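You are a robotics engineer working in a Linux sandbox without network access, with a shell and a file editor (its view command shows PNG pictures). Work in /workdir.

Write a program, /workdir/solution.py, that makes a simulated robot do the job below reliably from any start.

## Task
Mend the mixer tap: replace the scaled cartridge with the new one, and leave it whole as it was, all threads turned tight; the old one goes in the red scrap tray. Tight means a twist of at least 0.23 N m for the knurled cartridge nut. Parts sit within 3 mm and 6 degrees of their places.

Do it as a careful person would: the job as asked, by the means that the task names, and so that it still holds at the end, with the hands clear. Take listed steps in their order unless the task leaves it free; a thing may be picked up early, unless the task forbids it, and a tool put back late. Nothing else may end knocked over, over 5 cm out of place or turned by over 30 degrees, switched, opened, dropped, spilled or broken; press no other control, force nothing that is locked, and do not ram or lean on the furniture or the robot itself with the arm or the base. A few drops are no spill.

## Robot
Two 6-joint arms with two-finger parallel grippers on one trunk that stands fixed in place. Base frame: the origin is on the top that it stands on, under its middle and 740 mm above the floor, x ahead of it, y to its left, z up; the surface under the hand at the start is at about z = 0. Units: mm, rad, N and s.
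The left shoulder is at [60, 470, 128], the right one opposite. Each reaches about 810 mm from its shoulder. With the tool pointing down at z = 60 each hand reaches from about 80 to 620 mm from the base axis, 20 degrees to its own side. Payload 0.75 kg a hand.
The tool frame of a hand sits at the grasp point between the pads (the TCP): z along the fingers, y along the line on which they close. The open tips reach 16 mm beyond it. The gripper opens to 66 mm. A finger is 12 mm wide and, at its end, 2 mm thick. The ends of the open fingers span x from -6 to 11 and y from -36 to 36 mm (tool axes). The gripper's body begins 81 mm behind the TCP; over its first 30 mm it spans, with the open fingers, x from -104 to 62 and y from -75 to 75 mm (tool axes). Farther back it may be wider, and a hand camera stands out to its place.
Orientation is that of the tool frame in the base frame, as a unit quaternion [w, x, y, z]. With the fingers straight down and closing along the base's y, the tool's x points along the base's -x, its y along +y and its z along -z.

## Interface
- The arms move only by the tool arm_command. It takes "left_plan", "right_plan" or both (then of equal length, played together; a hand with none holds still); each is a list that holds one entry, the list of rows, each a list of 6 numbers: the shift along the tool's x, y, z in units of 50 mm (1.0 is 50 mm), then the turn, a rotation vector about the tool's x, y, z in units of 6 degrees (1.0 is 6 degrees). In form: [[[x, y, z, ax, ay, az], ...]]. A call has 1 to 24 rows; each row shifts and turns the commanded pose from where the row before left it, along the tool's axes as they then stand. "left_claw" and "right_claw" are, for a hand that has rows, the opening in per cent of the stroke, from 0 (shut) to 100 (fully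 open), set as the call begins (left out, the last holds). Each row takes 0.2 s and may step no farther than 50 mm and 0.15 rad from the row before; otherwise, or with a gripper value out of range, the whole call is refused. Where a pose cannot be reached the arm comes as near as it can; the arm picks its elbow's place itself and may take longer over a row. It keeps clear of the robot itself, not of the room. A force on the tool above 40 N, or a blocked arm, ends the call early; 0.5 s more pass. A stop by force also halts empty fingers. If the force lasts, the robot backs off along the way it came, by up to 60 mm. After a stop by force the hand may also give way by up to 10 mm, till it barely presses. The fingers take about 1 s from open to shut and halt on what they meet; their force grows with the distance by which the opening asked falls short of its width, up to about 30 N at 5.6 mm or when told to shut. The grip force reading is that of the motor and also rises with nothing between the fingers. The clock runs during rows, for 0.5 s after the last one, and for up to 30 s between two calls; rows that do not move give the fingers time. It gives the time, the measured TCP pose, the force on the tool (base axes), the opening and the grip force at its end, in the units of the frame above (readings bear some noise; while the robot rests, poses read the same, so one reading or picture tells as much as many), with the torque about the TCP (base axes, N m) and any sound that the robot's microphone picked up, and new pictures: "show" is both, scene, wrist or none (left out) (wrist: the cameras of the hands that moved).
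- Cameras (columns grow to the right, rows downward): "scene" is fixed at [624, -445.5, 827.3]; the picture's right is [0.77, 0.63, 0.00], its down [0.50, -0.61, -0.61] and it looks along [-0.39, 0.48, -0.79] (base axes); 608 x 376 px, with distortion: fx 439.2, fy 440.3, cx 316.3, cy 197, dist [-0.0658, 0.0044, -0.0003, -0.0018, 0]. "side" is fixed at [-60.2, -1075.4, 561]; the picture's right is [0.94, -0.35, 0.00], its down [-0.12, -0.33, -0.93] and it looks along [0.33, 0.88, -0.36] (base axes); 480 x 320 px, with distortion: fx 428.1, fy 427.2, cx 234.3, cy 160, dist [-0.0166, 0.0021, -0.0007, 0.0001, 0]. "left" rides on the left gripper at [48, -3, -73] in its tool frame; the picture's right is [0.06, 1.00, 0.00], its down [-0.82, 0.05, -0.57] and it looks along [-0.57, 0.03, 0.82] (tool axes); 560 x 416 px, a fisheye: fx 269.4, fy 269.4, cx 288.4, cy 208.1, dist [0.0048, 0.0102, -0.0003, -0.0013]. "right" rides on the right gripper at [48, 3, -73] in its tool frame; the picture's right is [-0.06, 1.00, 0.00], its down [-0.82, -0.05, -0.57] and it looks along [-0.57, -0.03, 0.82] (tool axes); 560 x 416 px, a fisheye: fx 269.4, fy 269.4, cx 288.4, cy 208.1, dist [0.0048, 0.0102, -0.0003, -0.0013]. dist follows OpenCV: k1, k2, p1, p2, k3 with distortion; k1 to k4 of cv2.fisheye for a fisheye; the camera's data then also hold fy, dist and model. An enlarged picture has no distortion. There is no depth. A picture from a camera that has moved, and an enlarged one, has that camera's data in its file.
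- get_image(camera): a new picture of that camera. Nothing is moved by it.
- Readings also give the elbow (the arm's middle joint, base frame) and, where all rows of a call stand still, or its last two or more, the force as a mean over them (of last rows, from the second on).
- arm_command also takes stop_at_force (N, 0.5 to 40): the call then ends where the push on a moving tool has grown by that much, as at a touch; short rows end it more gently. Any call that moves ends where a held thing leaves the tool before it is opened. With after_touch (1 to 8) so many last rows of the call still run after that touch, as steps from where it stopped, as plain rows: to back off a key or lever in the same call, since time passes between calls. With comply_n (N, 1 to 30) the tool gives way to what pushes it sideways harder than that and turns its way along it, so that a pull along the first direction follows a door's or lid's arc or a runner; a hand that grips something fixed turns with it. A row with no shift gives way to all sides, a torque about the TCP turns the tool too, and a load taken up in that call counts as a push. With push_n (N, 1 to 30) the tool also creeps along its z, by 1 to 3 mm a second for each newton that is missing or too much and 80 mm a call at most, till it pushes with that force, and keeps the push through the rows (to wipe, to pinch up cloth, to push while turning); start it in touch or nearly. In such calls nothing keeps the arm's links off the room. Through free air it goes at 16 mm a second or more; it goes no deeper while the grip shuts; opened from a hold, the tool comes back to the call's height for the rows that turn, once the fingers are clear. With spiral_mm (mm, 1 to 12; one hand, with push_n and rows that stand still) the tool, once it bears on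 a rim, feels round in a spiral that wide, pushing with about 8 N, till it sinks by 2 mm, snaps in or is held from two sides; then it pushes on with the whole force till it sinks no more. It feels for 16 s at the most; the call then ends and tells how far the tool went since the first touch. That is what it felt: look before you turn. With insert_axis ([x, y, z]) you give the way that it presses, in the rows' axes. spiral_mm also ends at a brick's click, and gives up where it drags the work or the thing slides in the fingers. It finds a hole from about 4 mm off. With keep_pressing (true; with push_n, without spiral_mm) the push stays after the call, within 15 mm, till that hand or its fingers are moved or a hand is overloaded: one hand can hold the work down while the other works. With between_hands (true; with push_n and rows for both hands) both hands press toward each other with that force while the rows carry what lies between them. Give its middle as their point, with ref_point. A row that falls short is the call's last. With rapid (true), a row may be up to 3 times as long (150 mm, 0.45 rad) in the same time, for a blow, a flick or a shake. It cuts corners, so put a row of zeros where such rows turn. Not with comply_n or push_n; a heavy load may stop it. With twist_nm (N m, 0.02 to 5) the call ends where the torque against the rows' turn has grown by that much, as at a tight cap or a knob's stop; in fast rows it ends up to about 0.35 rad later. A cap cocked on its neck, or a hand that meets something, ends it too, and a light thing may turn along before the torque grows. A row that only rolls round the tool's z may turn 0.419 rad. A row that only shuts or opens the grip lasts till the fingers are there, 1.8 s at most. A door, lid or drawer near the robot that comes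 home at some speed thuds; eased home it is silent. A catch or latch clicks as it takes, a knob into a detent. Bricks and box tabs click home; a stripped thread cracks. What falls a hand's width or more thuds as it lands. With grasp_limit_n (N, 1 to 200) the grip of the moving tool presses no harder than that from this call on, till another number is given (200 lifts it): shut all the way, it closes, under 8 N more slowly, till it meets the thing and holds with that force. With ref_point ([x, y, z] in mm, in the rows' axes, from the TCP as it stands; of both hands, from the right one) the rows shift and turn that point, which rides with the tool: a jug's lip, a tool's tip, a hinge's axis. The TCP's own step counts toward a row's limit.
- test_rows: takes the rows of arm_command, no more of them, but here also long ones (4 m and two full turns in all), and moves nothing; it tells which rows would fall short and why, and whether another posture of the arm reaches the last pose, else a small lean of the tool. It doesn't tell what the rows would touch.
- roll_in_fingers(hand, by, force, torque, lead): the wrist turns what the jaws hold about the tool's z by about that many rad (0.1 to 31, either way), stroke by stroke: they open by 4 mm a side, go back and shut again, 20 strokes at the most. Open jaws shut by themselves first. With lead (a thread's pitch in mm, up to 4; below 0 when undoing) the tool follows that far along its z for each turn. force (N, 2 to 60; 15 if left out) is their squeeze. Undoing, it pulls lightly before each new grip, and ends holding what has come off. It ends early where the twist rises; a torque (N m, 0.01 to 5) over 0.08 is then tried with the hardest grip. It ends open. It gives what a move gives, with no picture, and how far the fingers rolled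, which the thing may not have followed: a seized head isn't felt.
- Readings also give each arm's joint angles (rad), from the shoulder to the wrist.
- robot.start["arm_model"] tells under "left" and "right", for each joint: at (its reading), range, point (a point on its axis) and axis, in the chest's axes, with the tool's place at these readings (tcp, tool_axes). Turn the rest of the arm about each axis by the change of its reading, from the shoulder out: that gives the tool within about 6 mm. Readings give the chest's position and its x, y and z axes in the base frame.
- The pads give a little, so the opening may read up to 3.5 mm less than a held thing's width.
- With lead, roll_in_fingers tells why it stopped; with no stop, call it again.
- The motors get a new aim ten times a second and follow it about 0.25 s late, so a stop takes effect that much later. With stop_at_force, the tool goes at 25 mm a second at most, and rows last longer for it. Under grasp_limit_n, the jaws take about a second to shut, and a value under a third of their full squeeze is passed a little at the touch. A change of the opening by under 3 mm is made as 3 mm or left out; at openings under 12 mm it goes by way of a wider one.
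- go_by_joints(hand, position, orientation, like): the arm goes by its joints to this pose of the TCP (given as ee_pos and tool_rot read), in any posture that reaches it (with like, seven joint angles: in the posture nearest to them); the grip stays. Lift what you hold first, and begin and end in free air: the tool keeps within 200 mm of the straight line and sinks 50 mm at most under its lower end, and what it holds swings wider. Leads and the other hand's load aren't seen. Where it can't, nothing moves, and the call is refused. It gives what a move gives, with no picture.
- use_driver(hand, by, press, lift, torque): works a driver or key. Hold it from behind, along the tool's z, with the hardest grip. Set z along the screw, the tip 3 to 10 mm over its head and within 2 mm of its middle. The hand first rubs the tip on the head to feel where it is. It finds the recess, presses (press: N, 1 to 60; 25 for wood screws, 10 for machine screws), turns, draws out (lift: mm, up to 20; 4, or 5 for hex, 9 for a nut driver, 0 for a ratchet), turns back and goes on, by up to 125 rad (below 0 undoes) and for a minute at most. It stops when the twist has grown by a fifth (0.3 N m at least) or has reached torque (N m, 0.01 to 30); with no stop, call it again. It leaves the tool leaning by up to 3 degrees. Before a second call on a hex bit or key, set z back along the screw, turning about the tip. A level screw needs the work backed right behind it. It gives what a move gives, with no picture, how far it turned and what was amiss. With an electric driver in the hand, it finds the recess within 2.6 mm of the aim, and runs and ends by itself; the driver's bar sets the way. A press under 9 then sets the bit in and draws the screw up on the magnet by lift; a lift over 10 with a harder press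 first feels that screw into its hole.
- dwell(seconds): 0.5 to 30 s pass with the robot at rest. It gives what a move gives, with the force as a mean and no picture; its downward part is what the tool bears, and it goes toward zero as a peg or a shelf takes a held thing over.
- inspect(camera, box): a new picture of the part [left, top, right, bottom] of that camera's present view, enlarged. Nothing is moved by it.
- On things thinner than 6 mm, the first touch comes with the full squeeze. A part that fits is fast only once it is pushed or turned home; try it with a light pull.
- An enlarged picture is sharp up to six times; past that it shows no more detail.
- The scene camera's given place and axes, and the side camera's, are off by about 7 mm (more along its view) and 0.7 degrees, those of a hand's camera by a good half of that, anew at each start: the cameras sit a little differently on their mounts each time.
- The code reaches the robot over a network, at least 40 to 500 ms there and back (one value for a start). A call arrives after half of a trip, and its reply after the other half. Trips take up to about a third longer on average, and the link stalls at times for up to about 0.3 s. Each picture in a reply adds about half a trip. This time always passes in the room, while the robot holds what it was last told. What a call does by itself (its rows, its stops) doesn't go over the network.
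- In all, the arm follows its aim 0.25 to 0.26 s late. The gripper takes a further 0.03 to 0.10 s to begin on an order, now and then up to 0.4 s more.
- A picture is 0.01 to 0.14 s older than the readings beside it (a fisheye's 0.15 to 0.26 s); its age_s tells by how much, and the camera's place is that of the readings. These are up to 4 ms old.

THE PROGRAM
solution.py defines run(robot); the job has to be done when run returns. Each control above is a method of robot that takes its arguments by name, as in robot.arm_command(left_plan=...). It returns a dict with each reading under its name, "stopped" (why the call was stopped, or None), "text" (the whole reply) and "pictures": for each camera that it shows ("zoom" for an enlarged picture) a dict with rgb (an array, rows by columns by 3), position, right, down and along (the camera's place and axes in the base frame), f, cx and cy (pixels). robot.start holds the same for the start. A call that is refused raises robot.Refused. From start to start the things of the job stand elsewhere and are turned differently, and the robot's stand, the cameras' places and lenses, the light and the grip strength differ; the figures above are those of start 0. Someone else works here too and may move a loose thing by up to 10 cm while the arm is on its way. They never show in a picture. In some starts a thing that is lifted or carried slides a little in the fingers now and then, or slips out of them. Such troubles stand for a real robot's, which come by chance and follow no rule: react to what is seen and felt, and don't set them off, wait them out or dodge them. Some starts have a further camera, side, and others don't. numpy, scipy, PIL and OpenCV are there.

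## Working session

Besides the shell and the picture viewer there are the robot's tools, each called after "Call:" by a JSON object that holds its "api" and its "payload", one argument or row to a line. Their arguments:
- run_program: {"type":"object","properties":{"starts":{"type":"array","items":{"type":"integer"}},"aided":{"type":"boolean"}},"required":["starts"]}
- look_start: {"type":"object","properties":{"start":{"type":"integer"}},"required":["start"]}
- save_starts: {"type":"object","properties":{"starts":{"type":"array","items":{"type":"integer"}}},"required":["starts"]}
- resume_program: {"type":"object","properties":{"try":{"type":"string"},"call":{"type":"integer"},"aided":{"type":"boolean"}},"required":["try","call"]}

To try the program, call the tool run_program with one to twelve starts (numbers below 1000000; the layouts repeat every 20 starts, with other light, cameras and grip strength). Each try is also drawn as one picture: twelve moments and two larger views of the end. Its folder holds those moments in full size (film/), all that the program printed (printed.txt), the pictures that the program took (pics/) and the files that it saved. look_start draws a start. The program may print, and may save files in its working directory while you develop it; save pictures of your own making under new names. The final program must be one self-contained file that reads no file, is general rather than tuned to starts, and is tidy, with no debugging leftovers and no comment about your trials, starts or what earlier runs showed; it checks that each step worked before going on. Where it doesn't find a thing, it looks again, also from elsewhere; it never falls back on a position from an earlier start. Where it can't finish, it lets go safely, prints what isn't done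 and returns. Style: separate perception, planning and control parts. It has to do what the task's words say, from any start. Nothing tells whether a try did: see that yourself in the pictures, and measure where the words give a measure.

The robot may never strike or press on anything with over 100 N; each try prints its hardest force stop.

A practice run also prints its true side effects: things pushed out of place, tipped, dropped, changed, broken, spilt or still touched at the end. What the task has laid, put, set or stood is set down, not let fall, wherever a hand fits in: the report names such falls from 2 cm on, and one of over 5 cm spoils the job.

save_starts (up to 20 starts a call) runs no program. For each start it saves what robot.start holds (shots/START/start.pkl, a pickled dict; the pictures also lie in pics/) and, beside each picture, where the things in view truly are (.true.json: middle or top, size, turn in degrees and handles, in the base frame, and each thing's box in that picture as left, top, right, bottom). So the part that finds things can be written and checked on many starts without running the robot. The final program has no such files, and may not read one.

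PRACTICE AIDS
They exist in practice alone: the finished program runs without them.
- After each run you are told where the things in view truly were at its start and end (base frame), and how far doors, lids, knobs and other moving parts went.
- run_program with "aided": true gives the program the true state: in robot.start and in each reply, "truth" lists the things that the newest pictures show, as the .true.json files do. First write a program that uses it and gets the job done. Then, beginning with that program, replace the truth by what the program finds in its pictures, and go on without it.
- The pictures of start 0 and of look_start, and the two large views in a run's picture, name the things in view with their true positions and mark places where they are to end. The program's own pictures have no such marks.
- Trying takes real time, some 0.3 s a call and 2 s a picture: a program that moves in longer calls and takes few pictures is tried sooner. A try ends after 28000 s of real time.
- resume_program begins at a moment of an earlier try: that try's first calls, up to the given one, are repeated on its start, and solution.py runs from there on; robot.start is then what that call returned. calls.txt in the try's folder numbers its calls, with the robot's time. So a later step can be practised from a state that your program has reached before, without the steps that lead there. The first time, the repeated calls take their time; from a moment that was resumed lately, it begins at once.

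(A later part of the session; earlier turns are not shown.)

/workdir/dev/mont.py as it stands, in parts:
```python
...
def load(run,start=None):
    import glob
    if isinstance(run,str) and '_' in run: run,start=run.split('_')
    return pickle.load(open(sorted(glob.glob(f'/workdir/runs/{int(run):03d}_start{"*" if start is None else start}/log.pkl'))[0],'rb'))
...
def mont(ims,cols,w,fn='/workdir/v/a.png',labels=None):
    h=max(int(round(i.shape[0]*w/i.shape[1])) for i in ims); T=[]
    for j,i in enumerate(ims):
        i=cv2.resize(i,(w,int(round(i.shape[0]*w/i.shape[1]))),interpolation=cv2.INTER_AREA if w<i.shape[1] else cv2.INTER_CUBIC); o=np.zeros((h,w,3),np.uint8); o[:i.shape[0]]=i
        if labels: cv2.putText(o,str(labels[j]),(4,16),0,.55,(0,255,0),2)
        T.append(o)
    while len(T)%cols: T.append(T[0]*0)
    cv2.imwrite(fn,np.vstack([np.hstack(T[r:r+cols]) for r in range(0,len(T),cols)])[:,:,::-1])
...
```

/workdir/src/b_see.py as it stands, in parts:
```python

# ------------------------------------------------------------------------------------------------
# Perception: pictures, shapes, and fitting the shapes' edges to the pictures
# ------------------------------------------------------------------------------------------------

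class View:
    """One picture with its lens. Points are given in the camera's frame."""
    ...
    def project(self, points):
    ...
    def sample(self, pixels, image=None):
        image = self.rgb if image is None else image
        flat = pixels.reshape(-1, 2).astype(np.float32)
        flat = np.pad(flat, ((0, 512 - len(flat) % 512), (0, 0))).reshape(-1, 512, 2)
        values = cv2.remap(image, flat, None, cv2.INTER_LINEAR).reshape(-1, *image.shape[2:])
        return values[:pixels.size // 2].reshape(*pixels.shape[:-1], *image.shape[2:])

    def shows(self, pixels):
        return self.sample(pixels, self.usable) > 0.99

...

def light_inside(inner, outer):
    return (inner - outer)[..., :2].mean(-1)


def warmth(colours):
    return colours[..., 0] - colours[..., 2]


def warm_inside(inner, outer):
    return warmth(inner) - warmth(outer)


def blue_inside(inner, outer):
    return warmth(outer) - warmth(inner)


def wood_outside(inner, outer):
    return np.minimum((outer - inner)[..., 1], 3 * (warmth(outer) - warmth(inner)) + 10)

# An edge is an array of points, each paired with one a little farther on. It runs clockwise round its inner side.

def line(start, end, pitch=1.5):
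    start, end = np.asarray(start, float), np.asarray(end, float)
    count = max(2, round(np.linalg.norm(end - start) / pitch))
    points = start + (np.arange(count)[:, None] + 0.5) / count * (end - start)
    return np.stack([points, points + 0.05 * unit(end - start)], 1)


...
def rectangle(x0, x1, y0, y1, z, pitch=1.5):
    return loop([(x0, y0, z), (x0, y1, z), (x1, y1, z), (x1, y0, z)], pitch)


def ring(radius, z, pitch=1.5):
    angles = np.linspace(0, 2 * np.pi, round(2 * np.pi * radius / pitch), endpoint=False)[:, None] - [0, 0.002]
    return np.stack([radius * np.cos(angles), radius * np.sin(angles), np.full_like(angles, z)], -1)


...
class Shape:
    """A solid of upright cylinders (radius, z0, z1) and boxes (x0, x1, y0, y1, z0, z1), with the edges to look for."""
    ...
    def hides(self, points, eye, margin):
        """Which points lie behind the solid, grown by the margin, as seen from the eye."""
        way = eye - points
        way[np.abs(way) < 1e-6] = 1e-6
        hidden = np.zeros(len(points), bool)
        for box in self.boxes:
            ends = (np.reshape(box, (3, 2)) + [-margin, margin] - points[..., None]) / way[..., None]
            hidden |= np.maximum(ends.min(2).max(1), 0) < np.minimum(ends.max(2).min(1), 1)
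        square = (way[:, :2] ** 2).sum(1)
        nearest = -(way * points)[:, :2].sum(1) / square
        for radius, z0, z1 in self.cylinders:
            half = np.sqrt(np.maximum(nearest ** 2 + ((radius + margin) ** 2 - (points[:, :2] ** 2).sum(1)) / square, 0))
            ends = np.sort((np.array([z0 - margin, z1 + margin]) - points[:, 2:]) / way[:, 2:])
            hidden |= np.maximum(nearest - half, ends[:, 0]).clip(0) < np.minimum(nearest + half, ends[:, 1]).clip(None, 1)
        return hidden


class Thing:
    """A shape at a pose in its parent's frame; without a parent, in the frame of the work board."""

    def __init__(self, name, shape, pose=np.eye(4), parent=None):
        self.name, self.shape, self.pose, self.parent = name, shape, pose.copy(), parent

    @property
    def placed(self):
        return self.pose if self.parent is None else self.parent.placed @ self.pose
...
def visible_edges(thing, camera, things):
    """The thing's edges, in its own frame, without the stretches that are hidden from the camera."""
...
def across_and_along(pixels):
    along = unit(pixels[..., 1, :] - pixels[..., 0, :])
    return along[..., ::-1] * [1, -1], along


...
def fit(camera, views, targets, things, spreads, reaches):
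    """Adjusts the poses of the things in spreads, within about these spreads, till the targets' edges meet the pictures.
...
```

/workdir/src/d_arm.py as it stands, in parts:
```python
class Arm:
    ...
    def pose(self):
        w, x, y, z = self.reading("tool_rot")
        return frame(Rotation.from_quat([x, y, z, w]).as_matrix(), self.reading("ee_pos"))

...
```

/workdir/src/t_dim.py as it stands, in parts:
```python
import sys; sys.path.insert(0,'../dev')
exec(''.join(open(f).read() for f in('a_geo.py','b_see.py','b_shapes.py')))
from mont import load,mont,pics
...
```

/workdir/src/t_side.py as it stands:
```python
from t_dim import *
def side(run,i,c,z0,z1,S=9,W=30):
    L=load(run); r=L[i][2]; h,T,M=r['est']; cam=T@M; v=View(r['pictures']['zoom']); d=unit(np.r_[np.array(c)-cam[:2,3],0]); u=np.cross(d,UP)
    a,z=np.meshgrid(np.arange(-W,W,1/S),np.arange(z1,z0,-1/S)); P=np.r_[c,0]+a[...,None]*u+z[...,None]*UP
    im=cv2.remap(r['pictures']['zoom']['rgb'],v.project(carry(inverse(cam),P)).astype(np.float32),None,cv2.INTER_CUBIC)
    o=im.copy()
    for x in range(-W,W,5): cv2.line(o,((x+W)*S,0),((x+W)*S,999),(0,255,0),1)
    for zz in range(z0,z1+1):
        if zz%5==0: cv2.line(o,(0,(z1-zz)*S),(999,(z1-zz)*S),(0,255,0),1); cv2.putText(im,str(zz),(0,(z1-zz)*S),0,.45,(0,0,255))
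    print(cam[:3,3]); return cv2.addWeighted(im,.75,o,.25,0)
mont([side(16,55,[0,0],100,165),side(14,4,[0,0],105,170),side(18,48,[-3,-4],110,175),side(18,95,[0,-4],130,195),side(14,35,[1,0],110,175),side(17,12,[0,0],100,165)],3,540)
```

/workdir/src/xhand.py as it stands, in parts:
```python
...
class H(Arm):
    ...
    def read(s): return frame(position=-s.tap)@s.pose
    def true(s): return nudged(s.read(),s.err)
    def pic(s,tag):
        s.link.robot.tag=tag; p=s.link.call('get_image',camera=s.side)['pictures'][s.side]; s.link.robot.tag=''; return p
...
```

```bash
cd /workdir/dev; cat p1.py | head -80; grep -n "def " xper.py xbase.py core.py kin.py kinc.py; python3 - <<'EOF'
import pickle,mont,numpy as np
ims=[];lab=[]
for s in (0,7,11,13,17,21,28,35):
    S=pickle.load(open(f'/workdir/shots/{s}/start.pkl','rb'))
    for c in('scene','left','right'): ims.append(S['pictures'][c]['rgb']); lab.append(f'{s} {c}')
mont.mont(ims,6,330,labels=lab)
print(S.keys())
EOF
```

```text
from core import *
MOUNT={'left':frame(turn([-0.49,-0.4611,1.4593]),[47.6,-2.9,-72.6]),'right':frame(turn([-0.4687,-0.4981,1.575]),[47.6,2.9,-72.6])}
FINGER=np.array([[8.35, -0.06, 16.35], [-2.63, -0.09, 16.32], [-26.18, 6.65, -50.23], [7.75, 2.42, 14.79], [17.6, 24.64, -34.56]])
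_c=np.array([47.6,0,-72.6]); FINGER=(FINGER-_c)@turn([0,np.radians(.35),0]).T+_c-[.3,0,0]
def finger_edges(o):
    A,B,C,A2,D=FINGER; out=[]
    for s in(1,-1):
        m=lambda p:(p+[0,o/2,0])*[1,s,1]
        for a,b,n,lo,hi in[(A,B,8,.15,.85),(B,C,24,.05,.9),(D,A2,24,.2,.96)]:
            p,q=m(a+(b-a)*lo),m(a+(b-a)*hi)
            out.append(segment(q,p,n) if s==1 else segment(p,q,n))
    return np.concatenate(out)
def find_mount(v,h,o):
    M=MOUNT[h]; E=finger_edges(o)
    px,n,_=normals_of(v,carry(inverse(M),E))
    D=np.mgrid[-12:12.1:1,-11:11.1:1,-12:12.1:2].reshape(3,-1).T
    px=v.project(carry(inverse(M),E[None,::2,0]-D[:,None])); g=np.log(v.soft.mean(2)+10); n=n[::2]
    a,b=v.sample(px-3*n,g),v.sample(px+3*n,g)
    x0=np.r_[D[np.clip(b-a,-.5,.7).sum(1).argmax()],0,0,0]
    x,f,n,cov=fit_edges([Edges(v,lambda x:carry(inverse(nudged(M,x)),E),darker_inside,8)],x0,np.r_[[4]*3,[.004]*3],[6,3,3],prior=np.zeros(6))
    return nudged(M,x),f
def loop(corners,pitch):
    corners=np.asarray(corners,float)
    return np.concatenate([segment(a,b,max(2,int(np.linalg.norm(b-a)/pitch))) for a,b in zip(corners,np.roll(corners,-1,0))])
def rect(x0,x1,y0,y1,z,pitch): return loop([(x0,y0,z),(x0,y1,z),(x1,y1,z),(x1,y0,z)],pitch)
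def board_edges(i=2,p=6): return rect(-150+i,130-i,-330+i,330-i,9,p)
def wood_outside(before,after):
    warm=after[...,0]-after[...,2]-(before[...,0]-before[...,2])
    return np.minimum((after-before)[...,1],3*warm+10)
def finger_free(v,mount,o,px):
    A,B,C,A2,D=FINGER
    mask=np.zeros(v.rgb.shape[:2],np.uint8)
    for s in(1,-1):
        ring=np.array([A,B,C,[-28,7,-62],[10,60,-70],[28,60,-55],[20,27,-40],D,A2])
        pts=loop((ring+[0,o/2,0])*[1,s,1],3)[:,0]
        cv2.fillPoly(mask,[np.round(v.project(carry(inverse(mount),pts))).astype(np.int32)],1)
    return cv2.dilate(mask,np.ones((9,9),np.uint8))
def locate(v,cam0,mount,o,wide=True,B=board_edges()):
    mask=finger_free(v,mount,o,None).astype(np.float32)
    x0=np.zeros(6)
    tcp=lambda x:nudged(cam0@inverse(mount),x)@mount
    if wide:
        px,n,_=normals_of(v,carry(inverse(cam0),B)); 
        D=np.radians(np.mgrid[-9:9.1:1.,-9:9.1:1.,-9:9.1:1.5].reshape(3,-1).T)
        T=cam0@inverse(mount); Rs=Rotation.from_rotvec(D).as_matrix()
        pts=carry(inverse(mount),np.einsum('ni,dij->dnj',B[::3,0]-T[:3,3],Rs)@T[:3,:3]); px=v.project(pts); n=n[::3]
        sc=np.clip(wood_outside(v.sample(px-6*n),v.sample(px+6*n)),-20,50)*v.shows(px)*(v.sample(px,mask)==0)
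        x0[3:]=D[sc.sum(1).argmax()]
    model=lambda x:carry(inverse(tcp(x)),B)
    g=Edges(v,model,wood_outside,12,seen=lambda x:v.sample(v.project(model(x)[:,0]),mask)==0)
    x,good,cov,miss,mk=fit_edges([g],x0,np.r_[[10]*3,[.06]*3],[14,8,4,3] if wide else [6,3,3],prior=np.zeros(6),ret=True)
    return tcp(x),x,good,cov,miss
if __name__=='__main__':
    from mont import *
    from xbase import rpose
    import json
    print(FINGER.round(2).tolist())
    ims=[]
    for s in range(40):
        S=pickle.load(open(f'../shots/{s}/start.pkl','rb')); t=[t for t in json.load(open(f'../shots/{s}/pics/000_left.true.json'))['things'] if 'board' in t['name']][0]
        tap=np.array(t['centre'])+[10,0,-11]; o=''
        for h in('left','right'):
            v=View(S['pictures'][h]); m,f=find_mount(v,h,66); T=frame(position=-tap)@rpose(S,h)
            cam,x,good,cov,miss=locate(v,T@m,m,66); o+=f' | {x*[1,1,1,57,57,57]} {good.mean():.2f} {miss[good].std():.2f} sd {np.sqrt(np.diag(cov))[:3].max():.1f}'
            ims.append((good.mean(),draw(v,carry(inverse(cam),board_edges()),1)))
        if s<24: print(s,o)
    ims.sort(key=lambda a:a[0]); mont([i[1] for i in ims[:3]],3,560)
xper.py:4:def finger_edges(o):
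xper.py:12:def find_mount(v,h,o):
xper.py:21:def loop(corners,pitch):
xper.py:24:def rect(x0,x1,y0,y1,z,pitch): return loop([(x0,y0,z),(x0,y1,z),(x1,y1,z),(x1,y0,z)],pitch)
xper.py:25:def board_edges(i=2,p=6): return rect(-150+i,130-i,-330+i,330-i,9,p)
xper.py:26:def wood_outside(before,after):
xper.py:29:def finger_free(v,mount,o,px):
xper.py:37:def locate(v,cam0,mount,o,wide=True,B=board_edges()):
xper.py:53:def ring(r,z,n=60,c=(0,0)):
xper.py:55:def hidden(P,eye):
xper.py:60:def wood_inside(b,a): return (b[...,0]-b[...,2])-(a[...,0]-a[...,2])
xper.py:61:def locate2(views,T,mount,o,reaches=(14,8,4,3),spread=(6,.03)):
xper.py:72:    def __init__(s,robot,tap):
xper.py:74:    def calib(s,h):
xper.py:78:    def read(s,h): return frame(position=-s.tap)@s.T(h)
xper.py:79:    def true(s,h): return nudged(s.read(h),s.err[h])
xper.py:80:    def look(s,h,tag='look',pic=None):
xper.py:83:    def to(s,h,T,it=1,**k):
xper.py:87:    def zoomat(s,h,P,rad,tag='z'):
xper.py:90:    def stash(s): pickle.dump(s.log,open('log.pkl','wb')); pass
xper.py:91:def resumed(robot,tap,err,mount):
xper.py:93:def _zoomat(s,h,P,rad,tag='z'):
xper.py:97:def tr(r,*names):
xper.py:102:def extra(r): return [l for l in r['text'].split('\n') if not l.startswith(('left_','right_','chest','clock','left joints','right joints'))]
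xper.py:103:def roll(x,h,ang,dz=0,pace=.3,**k):
xper.py:105:def q6(x,h): return x.last[h+'_joint angles'][6]
xbase.py:5:def pose(R=np.eye(3),p=(0,0,0)):
xbase.py:7:def rv(v): return Rot.from_rotvec(v).as_matrix()
xbase.py:8:def down(p,yaw=0,pitch=0): return pose(rv([0,0,np.radians(yaw)])@DOWN@rv([0,np.radians(pitch),0]),p)
xbase.py:9:def rpose(r,h):
xbase.py:12:    def __init__(s,robot):
xbase.py:14:    def call(s,name,tag='',**k):
xbase.py:19:    def T(s,h): return rpose(s.last,h)
xbase.py:20:    def rows(s,h,dp,dR,step=25,astep=.12,n=None):
xbase.py:27:    def shift(s,h,dp,dR=np.eye(3),claw=None,step=25,n=None,astep=.12,**k):
xbase.py:35:    def go(s,h,T,it=1,**k):
xbase.py:39:    def claw(s,h,c,n=6,**k): return s.call('arm_command',**{h+'_plan':[[[0]*6]*n],h+'_claw':c},**k)
xbase.py:40:    def pic(s,cam,tag=''): return s.call('get_image',tag,camera=cam)['pictures'][cam]
xbase.py:41:    def zoom(s,cam,box,tag=''): return s.call('inspect',tag,camera=cam,box=[int(b) for b in box])['pictures']['zoom']
xbase.py:42:    def pr(s,h,tag=''):
xbase.py:44:    def save(s): pickle.dump(s.log,open('log.pkl','wb'))
xbase.py:45:def proj(pic,P):
xbase.py:55:def truth(r,name): return next((t for t in r['truth'] if t['name']==name),None)
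xbase.py:56:def rays(pic,uv):
xbase.py:63:def campose(pic): return pose(Rot.from_matrix(np.array([pic['right'],pic['down'],pic['along']]).T).as_matrix(),pic['position'])
core.py:5:def turn(vector):
core.py:8:def turn_of(matrix):
core.py:11:def frame(rotation=np.eye(3), position=(0, 0, 0)):
core.py:16:def inverse(pose):
core.py:19:def carry(pose, points):
core.py:22:def nudged(pose, change):
core.py:25:def gap(goal, pose):
core.py:28:def unit(vectors):
core.py:33:    def __init__(self, picture):
core.py:44:    def _stretch(self, square):
core.py:49:    def project(self, points):
core.py:56:    def rays(self, pixels):
core.py:65:    def shows(self, pixels, margin=3):
core.py:71:    def sample(self, pixels, image=None):
core.py:78:def segment(start, end, count):
core.py:84:def any_step(before, after):
core.py:87:def darker_inside(before, after):
core.py:90:def normals_of(view, edge):
core.py:95:def find_steps(view, edge, reach, contrast, weakest):
core.py:110:    def __init__(self, view, model, contrast=any_step, weakest=4.0, seen=None, weight=1.0):
core.py:113:def fit_edges(groups, start, spread, reaches, prior=None, ret=False):
core.py:127:        def across(values):
core.py:147:def draw(view, edges, scale=2, gamma=.8, col=(0,255,0), img=None):
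kin.py:3:    def __init__(s,start,h):
kin.py:8:    def fk(s,q):
kin.py:13:    def ik(s,T,q=None):
kin.py:20:    def q(s,r,h): return np.array(r[h+'_joint angles'])[s.keep]
kinc.py:2:    def __init__(s,start,h):
kinc.py:7:    def fk(s,q):
kinc.py:12:    def ik(s,T,q=None):
kinc.py:19:    def q(s,r,h): return np.array(r[h+'_joint angles'])[s.keep]
dict_keys(['stopped', 'text', 'clock', 'left_ee_pos', 'left_tool_rot', 'left_contact_force', 'left_wrist_torque', 'left_opening', 'left_finger_force', 'left_joint angles', 'left_elbow', 'right_ee_pos', 'right_tool_rot', 'right_contact_force', 'right_wrist_torque', 'right_opening', 'right_finger_force', 'right_joint angles', 'right_elbow', 'chest position', 'chest axes', 'pictures', 'arm_model'])
```

View /workdir/v/a.png

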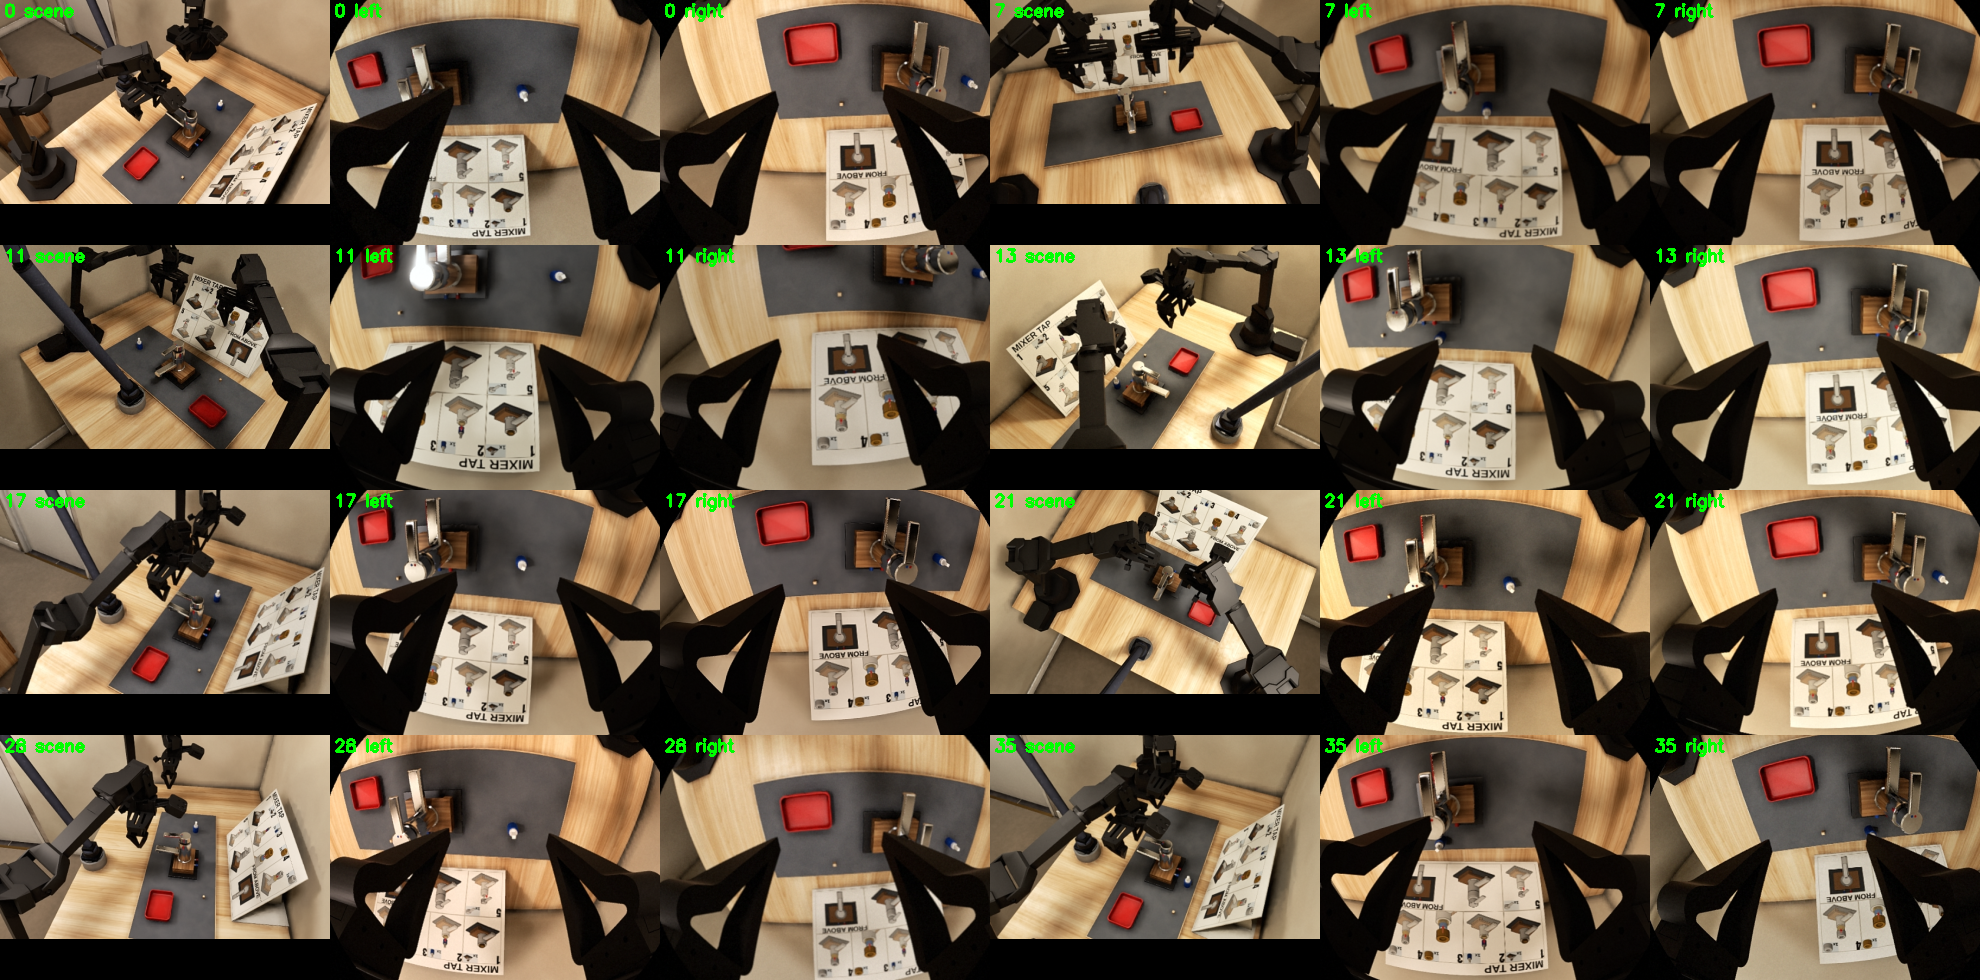

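```bash
cd /workdir/src; mkdir -p old; mv e*.py xhand.py xsee.py mkx.sh t_side.py old/; cp a_geo.py b_see.py b_shapes.py c_chain.py d_arm.py t_dim.py cal*.py old/; rm cal*.py t_dim.py
cat > a_geo.py <<'EOF'
"""Replaces the cartridge of a mixer tap.

The program has four parts: geometry, perception (edge models fitted to the pictures), planning (grips, places
and paths) and control (the arms and the steps of the job). Lengths are in mm and angles in rad. Poses are 4 x 4
matrices in the frame of the work board: its origin is on the table under the tap, x points to the back, z up.
"""

import itertools

import cv2
import numpy as np
from scipy.spatial.transform import Rotation


class Trouble(Exception):
    """A step did not work."""


# ----------------------------------------------------------------------------------------------------------------------
# Geometry
# ----------------------------------------------------------------------------------------------------------------------

UP = np.array([0.0, 0.0, 1.0])


def turn(vector):
    vector = np.asarray(vector, float)
    return cv2.Rodrigues(vector)[0] if vector.ndim == 1 else Rotation.from_rotvec(vector).as_matrix()


def turn_of(matrix):
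    return Rotation.from_matrix(matrix).as_rotvec()


def frame(rotation=np.eye(3), position=(0, 0, 0)):
    result = np.zeros(np.shape(position)[:-1] + (4, 4))
    result[..., :3, :3], result[..., :3, 3], result[..., 3, 3] = rotation, position, 1
    return result


def inverse(pose):
    return np.linalg.inv(pose)


def carry(pose, points):
    return np.asarray(points, float) @ pose[:3, :3].T + pose[:3, 3]


def nudged(pose, change):
    """The pose shifted by change[:3] and turned about its own origin by change[3:]; also for many changes at once."""
    return frame(turn(change[..., 3:]) @ pose[:3, :3], pose[:3, 3] + change[..., :3])


def gap(goal, pose):
    """The change that takes a pose to the goal."""
    return np.concatenate([goal[:3, 3] - pose[:3, 3], turn_of(goal[:3, :3] @ pose[:3, :3].T)])


def raised(pose, by):
    return frame(pose[:3, :3], pose[:3, 3] + by * UP)


def upright(position, yaw=0.0):
    return frame(turn(yaw * UP), position)


def yaw_of(pose):
    return np.arctan2(pose[1, 0] - pose[0, 1], pose[0, 0] + pose[1, 1])


def tilt_of(pose):
    return np.arccos(np.clip(pose[2, 2], -1, 1))


def pointing_down(position, heading=0.0, lean=0.0):
    """A tool pose with the fingers down, leaning toward the heading, which is also the way its camera looks."""
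    return frame(turn(heading * UP) @ np.diag([-1.0, 1.0, -1.0]) @ turn([0, -lean, 0]), position)


def unit(vectors):
    vectors = np.asarray(vectors, float)
    return vectors / (np.linalg.norm(vectors, axis=-1, keepdims=True) + 1e-12)


def wrapped(angle, period=2 * np.pi):
    return (angle + period / 2) % period - period / 2


def steps(half_width, pitch):
    return np.arange(-round(half_width / pitch), round(half_width / pitch) + 1) * pitch


def grid(x=0, y=0, z=0, about_x=0, about_y=0, about_z=0):
    """All changes that combine these values."""
    return np.stack(np.meshgrid(x, y, z, about_x, about_y, about_z, indexing="ij"), -1).reshape(-1, 6).astype(float)


EOF
python3 - <<'EOF'
s=open('b_see.py').read()
s=s.replace('''# ------------------------------------------------------------------------------------------------
# Perception: pictures, shapes, and fitting the shapes' edges to the pictures
# ------------------------------------------------------------------------------------------------
''','''# ----------------------------------------------------------------------------------------------------------------------
# Perception: pictures, shapes, and fitting the shapes' edges to the pictures
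# ----------------------------------------------------------------------------------------------------------------------
''')
s=s.replace('''        flat = np.pad(flat, ((0, 512 - len(flat) % 512), (0, 0))).reshape(-1, 512, 2)''','''        flat = np.pad(flat, ((0, 1024 - len(flat) % 1024), (0, 0))).reshape(-1, 1024, 2)''')
a=s.index('def light_inside'); b=s.index('# An edge is an array')
s=s[:a]+'''def light_inside(inner, outer):
    return (inner - outer)[..., :2].mean(-1)


def more_of(tint):
    return lambda inner, outer: (inner - outer) @ np.float32(tint)


warm_inside, blue_inside = more_of([1, 0, -1]), more_of([-1, 0, 1])
red_inside, gold_inside = more_of([1, -1.5, 0.5]), more_of([0.3, 0.8, -1.2])


def wood_outside(inner, outer):
    return np.minimum((outer - inner)[..., 1], 3 * warm_inside(outer, inner) + 10)


'''+s[b:]
s=s.replace('''def ring(radius, z, pitch=1.5):
    angles = np.linspace(0, 2 * np.pi, round(2 * np.pi * radius / pitch), endpoint=False)[:, None] - [0, 0.002]
    return np.stack([radius * np.cos(angles), radius * np.sin(angles), np.full_like(angles, z)], -1)
''','''def ring(radius, z, pitch=1.5, x=0.0, y=0.0):
    angles = np.linspace(0, 2 * np.pi, round(2 * np.pi * radius / pitch), endpoint=False)[:, None] - [0, 0.002]
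    return np.stack([x + radius * np.cos(angles), y + radius * np.sin(angles), np.full_like(angles, z)], -1)
''')
s=s.replace('''        return hidden


class Thing:''','''        return hidden

    def distance(self, points):
        """How near the nearest of the points comes to the solid."""
        flat = np.c_[np.hypot(points[:, 0], points[:, 1]), points[:, 2]]
        outside = [flat - flat.clip([0, z0], [radius, z1]) for radius, z0, z1 in self.cylinders]
        outside += [points - points.clip(box[::2], box[1::2]) for box in self.boxes]
        return min(np.sqrt((way ** 2).sum(1).min()) for way in outside)


class Thing:''')
s=s.replace('''def find_steps(''','''def search(camera, view, target, things, mover, changes, width=2.0, most=70):
    """Makes that one of the changes to the mover's pose with which the target's edges stand out most; gives its score."""
    start, edges = mover.pose, visible_edges(target, camera, things)
    relative = inverse(camera.placed) @ target.placed
    mover.pose = nudged(start, changes)
    relatives = (inverse(camera.placed) @ target.placed).astype(np.float32)
    stride, scores = 1 + sum(len(edge) for edge, _ in edges) // most, np.zeros(len(changes))
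    for edge, test in edges:
        across = width * across_and_along(view.project(carry(relative, edge[::stride])))[0]
        pixels = view.project(np.float32(edge[::stride, 0]) @ relatives[:, :3, :3].swapaxes(1, 2) + relatives[:, None, :3, 3])
        strength = test(view.sample(pixels - across), view.sample(pixels + across))
        scores += stride * (strength / (np.abs(strength) + 25) * view.shows(pixels)).sum(1)
    mover.pose = mover.pose[scores.argmax()]
    return scores.max()


def find_steps(''')
open('b_see.py','w').write(s)
EOF
cat > b_shapes.py <<'EOF'

# ----------------------------------------------------------------------------------------------------------------------
# Perception: the things of the job, and finding them
# ----------------------------------------------------------------------------------------------------------------------

BOARD_TOP, TRAY_FLOOR = 9.0, 4.0
BOARD = Shape(cylinders=(), boxes=[(79, 91, -156, -144, 9, 22)],
              edges=[(rectangle(-147, 127, -327, 327, 8, 6), wood_outside)])
TAP = Shape(cylinders=[(27, 44, 47.8), (24, 44, 106.3), (16, 106, 116.9)],
            boxes=[(-55, 55, -75, 75, 9, 17), (-40, 40, -56, 56, 17, 44), (-114, 0, -15, 15, 62, 100),
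                   (40, 58, -22, 22, 17, 38)],
            edges=[(rectangle(-40, 40, -56, 56, 44, 2), warm_inside), (ring(27, 47.8), any_step),
                   (ring(24, 106.3), any_step), (ring(16, 116.9), any_step), (ring(13.9, 116.9), any_step)],
            walls=[(24, 55, 105, any_step)])
TRAY = Shape(boxes=[(-42, 42, -55, 55, 0, 22)],
             edges=[(line(a + (22,), b + (22,), 3), red_inside) for a, b in
                    (((-42, -44), (-42, 44)), ((-31, 55), (31, 55)), ((42, 44), (42, -44)), ((31, -55), (-31, -55)))])
NUT = Shape(cylinders=[(20, 0, 26)],
            edges=[(ring(19.95, 26), gold_inside), (ring(10.5, 26)[:, ::-1], gold_inside)],
            walls=[(20.4, 2, 24, any_step)])
COVER = Shape(cylinders=[(24, 0, 27), (22.8, 0, 31.3), (10.5, 0, 33.5)],
              edges=[(ring(22.8, 31.3), any_step), (ring(10.5, 33.6, 1), any_step)], walls=[(24, 2, 27, any_step)])
LEVER = Shape(cylinders=[(20, 1, 20), (18, 1, 22)], boxes=[(-78, -10, -9, 9, 13, 20), (-78, -10, -6.5, 6.5, 13, 22)],
              edges=[(ring(20, 20), any_step), (ring(18, 22), any_step),
                     (ring(2, 22.3, 0.6, -12, 3), red_inside), (ring(2, 22.3, 0.6, -12, -3), blue_inside),
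                     (line((-75, 6.5, 22), (-22, 6.5, 22)), any_step), (line((-22, -6.5, 22), (-75, -6.5, 22)), any_step)],
              walls=[(20, 2, 19, any_step)])


def cartridge(body, neck):
    corners = [(x, y) for x in (-3.9, 3.9) for y in (-3.9, 3.9)]
    return Shape(cylinders=[(12.5, 1, 29.8), (9.3, 29, 36.8)], boxes=[(-4, 4, -4, 4, 36, 57.2)],
                 edges=[(ring(12.5, 1, 1), body), (ring(12.5, 29.8, 1), any_step), (ring(9.3, 36.8, 1), neck),
                        (rectangle(-4, 4, -4, 4, 57.2, 0.8), any_step),
                        (np.concatenate([line(corner + (40,), corner + (56,), 1) for corner in corners]), any_step)],
                 walls=[(12.5, 2, 29, body)])


NEW_CARTRIDGE, OLD_CARTRIDGE = cartridge(blue_inside, any_step), cartridge(warm_inside, any_step)

# The hand cameras' nominal places, and the outline of one finger from the middle of its inner face, in the tool's frame.
MOUNTS = {"left": frame(turn([-0.49, -0.4611, 1.4593]), [47.6, -2.9, -72.6]),
          "right": frame(turn([-0.4687, -0.4981, 1.575]), [47.6, 2.9, -72.6])}
FINGER = np.array([(9.44, -0.06, 16.59), (-1.54, -0.09, 16.63), (-25.49, 6.65, -49.78), (-27, 7, -62), (11, 60, -70),
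                   (29, 60, -55), (21, 27, -40), (18.38, 24.64, -34.38), (8.83, 2.42, 15.03)])


def finger_outlines(opening):
    outline = FINGER + [0, opening / 2, 0]
    return outline, outline * [1, -1, 1]


def find_mount(view, side, opening):
    """Where the camera truly sits on its hand, from the fingers in its picture."""
    edges = []
    for outline, order in zip(finger_outlines(opening), (-1, 1)):
        for a, b, low, high, pitch in ((0, 1, 0.15, 0.85, 1), (1, 2, 0.05, 0.9, 2.5), (7, 8, 0.2, 0.96, 1.8)):
            ends = [outline[a] + share * (outline[b] - outline[a]) for share in (low, high)]
            edges.append(line(*ends[::order], pitch))
    fingers = Thing("fingers", Shape(edges=[(np.concatenate(edges), dark_inside)]))
    camera = Thing("camera", Shape(), MOUNTS[side])
    search(camera, view, fingers, [], camera, grid(steps(12, 1), steps(11, 1), steps(12, 2)), 3)
    found = fit(camera, [view], [fingers], [], {camera: np.repeat([4, 0.004], 3)}, [0.022, 0.011, 0.011])
    return camera.pose if found[fingers][0] > 0.5 else None


def find_board(view):
    """The board's pose in the base frame, from a fixed camera."""
    camera, board, tries = Thing("camera", Shape(), view.pose), Thing("board", BOARD), []
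    for yaw in steps(0.8, 0.2):
        board.pose = upright([300, 0, 0], yaw)
        changes = grid(steps(180, 10), steps(200, 10), about_z=steps(0.08, 0.04))
        tries.append((search(camera, view, board, [], board, changes, 4, 60), board.pose))
    board.pose = max(tries, key=lambda entry: entry[0])[1]
    found = fit(camera, [view], [board], [], {board: np.array([10, 10, 5, 0, 0, 0.04])}, [0.02, 0.01, 0.006])
    board.pose[2, 3] = 0
    return board.pose if found[board][1] > 40 else None
EOF
cat > t_lib.py <<'EOF'
import sys,pickle,json,time; sys.path.insert(0,'../dev')
exec(''.join(open(f).read() for f in('a_geo.py','b_see.py','b_shapes.py')))
from mont import load,mont,pics
np.set_printoptions(precision=2,suppress=True,linewidth=200)
def overlay(pic,camera,targets,things,scale=1,gamma=.8):
    v=View(pic); im=cv2.resize(np.clip(255*(pic['rgb']/255)**gamma,0,255).astype(np.uint8),None,fx=scale,fy=scale,interpolation=cv2.INTER_CUBIC)
    for t in targets:
        for e,_ in visible_edges(t,camera,things):
            uv=v.project(carry(inverse(camera.placed)@t.placed,e[:,0]))
            for u in uv[v.shows(uv)]: cv2.circle(im,tuple(np.round(((u+.5)*scale-.5)*8).astype(int).tolist()),7,(0,255,0),-1,cv2.LINE_AA,3)
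    return im
def start(s):
    S=pickle.load(open(f'../shots/{s}/start.pkl','rb')); T={}
    for c in S['pictures']:
        for t in json.load(open(f'../shots/{s}/pics/000_{c}.true.json'))['things']: T[t['name']]=t
    return S,T
def rpose(r,h): w,x,y,z=r[h+'_tool_rot']; return frame(Rotation.from_quat([x,y,z,w]).as_matrix(),r[h+'_ee_pos'])
EOF
cat > t1.py <<'EOF'
from t_lib import *
for s in range(40):
    S,T=start(s); tap=np.array(T['grey work board']['centre'])+[10,0,-11]; t=time.time(); b=find_board(View(S['pictures']['scene'])); t=time.time()-t
    o=f'{s} {tap[:2]} '+('none' if b is None else f'{b[:2,3]-tap[:2]} {57*yaw_of(b):.1f} {t:.1f}s')
    if 'side' in S['pictures']: b=find_board(View(S['pictures']['side'])); o+=' side '+('none' if b is None else f'{b[:2,3]-tap[:2]} {57*yaw_of(b):.1f}')
    for h in('left','right'):
        m=find_mount(View(S['pictures'][h]),h,66); o+=f' | {None if m is None else gap(m,MOUNTS[h])*[1,1,1,57,57,57]}'
    print(o)
EOF
time python3 t1.py
```

```text
0 [370. -20.] [-5.61 -2.89] -0.1 0.3s side [-4.68 -9.64] 0.5 | [-4.38 -5.18  6.58 -0.07 -0.09 -0.1 ] | [-4.09 -0.17  2.99  0.01 -0.17  0.13]
1 [320.  30.] [ 1.15 14.87] 0.0 0.2s side [-5.92  9.9 ] 0.0 | [-1.68  3.1   4.68 -0.2   0.08 -0.03] | [-3.07  3.65 -0.   -0.06 -0.21 -0.  ]
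2 [370. -20.] [-5.73  9.58] 1.3 0.3s side [8.71 7.13] -0.1 | [-0.19  3.83 -0.84  0.01 -0.05 -0.15] | [-5.31  9.11 11.66 -0.26 -0.12  0.2 ]
3 [270.  30.] [6.02 1.57] -0.2 0.3s side [1.45 1.24] 0.1 | [ 3.22  2.73  1.21 -0.03 -0.06 -0.02] | [-1.11  0.44 -0.78 -0.21  0.03  0.22]
4 [270. -20.] [ 8.23 -0.65] -0.4 0.3s side [1.33 1.3 ] -0.0 | [ 0.66 -3.41 -6.58 -0.02 -0.05 -0.23] | [-1.15  1.65 -5.6   0.06 -0.08  0.06]
5 [320.  30.] [ 0.63 21.51] 0.6 0.3s side [-0.8  -1.24] 0.4 | [-7.16  0.13  5.36 -0.03 -0.11  0.08] | [ 1.77  0.15 -0.1   0.02  0.11  0.04]
6 [320.  30.] [13.12 11.93] -0.2 0.3s side [ 5.94 -4.1 ] 0.0 | [ 1.86 -1.9   0.11 -0.22  0.01  0.03] | [ 1.68  6.2  -6.36 -0.02  0.16  0.06]
7 [320.  30.] [-5.55  8.1 ] 1.3 0.3s side [-5.26 -0.28] 0.1 | [-6.15 -3.6   1.82 -0.1  -0.01  0.17] | [-2.25 -3.76  3.12  0.25 -0.1  -0.27]
8 [370.  30.] [-7.78 -8.88] 0.4 0.3s side [-5.46 -4.93] 0.1 | [-7.17  4.16  1.68  0.27 -0.11 -0.31] | [ 4.79 -0.17 -4.8   0.15 -0.06 -0.07]
9 [370.  30.] [-10.46  -5.59] 0.9 0.3s side [-5.27 -2.99] 0.1 | [-0.64 -0.77 -0.8  -0.25 -0.02  0.02] | [-2.08  2.62  0.44 -0.   -0.   -0.06]
10 [320. -20.] [-6.98 19.59] -0.2 0.3s side [ 1.74 -8.61] 0.3 | [ 2.11  1.53 -0.1  -0.07  0.02 -0.06] | [ 2.1  -3.7  -1.59 -0.03 -0.06  0.22]
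11 [220. -20.] [3.11 1.56] 0.1 0.3s side [-7.33 -3.75] 0.1 | [ 6.12  5.23 -5.83 -0.19  0.14  0.08] | [ 1.7   1.51 -4.68  0.23 -0.15 -0.22]
12 [320.  30.] [12.74 12.68] -0.7 0.3s side [-3.18  8.66] 0.3 | [-1.68 -0.63  1.88 -0.01 -0.14 -0.15] | [ 7.51  0.17 -5.84  0.14 -0.03  0.06]
13 [320.  30.] [  7.5  -10.49] -0.4 0.3s side [12.77  2.36] -0.1 | [ 6.76  2.63 -6.47 -0.25  0.02  0.15] | [-1.84 -2.33  5.8   0.01 -0.01 -0.17]
14 [220. -20.] [ -3.15 -13.18] 0.5 0.3s side [-0.97  2.6 ] 0.1 | [ 3.83  2.07  1.42 -0.29  0.08  0.09] | [ 1.09 -3.21  5.05 -0.05 -0.06  0.31]
15 [320.  30.] [-5.64  4.63] 0.4 0.3s side [  2.63 -11.49] -0.1 | [ 4.93  2.41 -2.14  0.05 -0.02 -0.31] | [ 1.37  5.55 -4.2  -0.05 -0.01  0.21]
16 [320.  30.] [2.48 2.27] -0.3 0.3s side [-10.22  -2.47] -0.4 | [-2.09  1.43  2.54 -0.14 -0.1   0.34] | [ 0.12  3.59  5.08 -0.13  0.08  0.26]
17 [320.  80.] [-3.93  8.56] -0.5 0.3s side [ 8.46 -2.49] 0.4 | [-4.36 -4.97 -2.66 -0.17 -0.18  0.26] | [-0.17 -2.98 -0.24  0.19 -0.1  -0.17]
18 [220. -20.] [-0.94 13.45] 0.4 0.3s side [0.74 1.91] -0.2 | [ 4.82  0.5  -7.04 -0.32 -0.03  0.17] | [ 2.74  0.76 -0.59  0.26 -0.01 -0.29]
19 [370. -20.] [-5.31 -1.75] -0.0 0.3s side [ 5.76 -6.83] -0.1 | [-0.43  2.83  3.31 -0.13  0.04  0.07] | [ 0.77 -2.61 -7.8  -0.27 -0.07  0.4 ]
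20 [370. -20.] [-10.03   1.04] -0.0 0.3s side [10.9   8.23] -0.4 | [-0.13  1.68 -0.41 -0.24  0.08  0.26] | [-0.37  1.89  2.31  0.01 -0.09  0.17]
21 [320.  30.] [ 8.84 -3.14] -0.3 0.3s side [-8.62  2.43] 0.4 | [ 2.37  2.98  2.17 -0.21 -0.11  0.08] | [ 4.98 -2.68 -6.23 -0.08  0.12  0.09]
22 [370. -20.] [ 2.74 -9.45] 0.4 0.3s side [-1.05 16.86] -0.1 | [ 2.65  3.2  -3.22  0.09  0.02 -0.12] | [ 3.26  3.59  0.31 -0.05  0.17  0.13]
23 [270.  30.] [-2.34  4.31] 0.2 0.3s side [ -4.88 -12.78] 0.0 | [ 4.7   4.27  1.63  0.04  0.17 -0.1 ] | [-3.55  2.17  5.44 -0.05  0.05  0.18]
24 [270. -20.] [15.09 -4.63] -1.3 0.3s side [-8.43 -2.87] -0.1 | [ 4.69  1.12 -4.57 -0.13 -0.08  0.04] | [-0.58  0.06  1.75  0.05  0.04 -0.06]
25 [320.  30.] [1.41 0.43] -1.0 0.3s side [-0.82 -5.65] -0.0 | [-1.55 -4.13  3.58 -0.04  0.02 -0.01] | [-2.05  0.55  0.19  0.05 -0.01  0.22]
26 [320.  30.] [ 4.1  -1.38] -0.2 0.3s side [-5.68 -1.8 ] 0.0 | [-4.33  1.17  2.96 -0.13  0.15  0.03] | [-2.95  1.41 -0.64  0.12  0.07 -0.25]
27 [320.  30.] [  2.56 -14.27] -0.1 0.3s side [ -8.6  -26.61] 0.3 | [-3.22 -0.29  4.1  -0.13 -0.06 -0.02] | [ 2.77 -1.38  1.1   0.08  0.12  0.12]
28 [370.  30.] [ 0.88 16.96] 0.1 0.3s side [-17.07 -26.91] 0.0 | [ 3.75  1.07 -3.17  0.08  0.05  0.1 ] | [ 2.72  0.24  3.85  0.13  0.16 -0.09]
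29 [370.  30.] [-17.61  -3.84] 0.4 0.3s side [ 6.02 -6.9 ] 0.2 | [-0.05 -0.44  4.32 -0.24 -0.04  0.32] | [-3.01 -1.35  5.37 -0.04  0.11 -0.03]
30 [320. -20.] [-15.    26.62] 0.4 0.3s side [-1.62 18.55] 0.1 | [-2.68  0.2   8.52 -0.16 -0.22  0.27] | [ 4.22 -3.36  0.55  0.1  -0.04  0.06]
31 [220. -20.] [-0.95 15.9 ] -0.7 0.3s side [4.4  7.96] -0.3 | [-2.48 -2.52  6.02 -0.31 -0.03  0.16] | [ 6.29 -4.21 -1.66 -0.1  -0.09  0.27]
32 [320.  30.] [10.17  2.04] 0.4 0.3s side [13.51  8.33] 0.2 | [-1.4  -3.43 -0.88 -0.09 -0.12  0.34] | [ 4.67  0.12 -8.36 -0.11  0.01  0.33]
33 [320.  30.] [-12.7    7.75] -0.2 0.3s side [11.7   0.62] 0.2 | [ 0.91 -0.69 -2.29 -0.12 -0.01 -0.09] | [ 0.06  1.85 -2.47  0.2  -0.13 -0.18]
34 [220. -20.] [-4.7  -5.95] -0.1 0.3s side [-11.71  -5.58] 0.4 | [ 6.32 -0.97  1.26 -0.28  0.1   0.21] | [ 1.13  4.67 -4.33  0.11  0.01  0.09]
35 [320.  30.] [-7.64 -0.82] 1.1 0.3s side [-1.28  0.68] 0.4 | [-4.49  5.97 -2.18  0.04 -0.23 -0.04] | [ 8.48  1.74 -2.75 -0.05 -0.19  0.12]
36 [320.  30.] [ -4.2  -17.58] 0.3 0.3s side [2.09 5.62] -0.0 | [ 2.52  2.23  1.95 -0.02 -0.03 -0.2 ] | [ 1.1  -4.95  0.85  0.03  0.06  0.01]
37 [320.  80.] [ -6.63 -12.96] -0.5 0.3s side [ -1.99 -10.1 ] -0.1 | [ 1.66 -2.21 -0.49 -0.09  0.03 -0.09] | [-0.03  2.3   1.82 -0.08  0.1  -0.01]
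38 [220. -20.] [  8.15 -13.95] 0.9 0.3s side [-7.51  6.64] 0.0 | [ 5.    0.3   1.46  0.04  0.09 -0.2 ] | [-1.12  1.59  2.8  -0.16 -0.13  0.11]
39 [370. -20.] [-11.1    5.47] -0.1 0.3s side [ 8.25 11.81] 0.4 | [ 1.78  0.98 -2.31 -0.12  0.12  0.05] | [ 3.63 -2.27 -1.05  0.08  0.05 -0.23]
real	0m27.147s
user	0m26.005s
sys	0m4.296s
```

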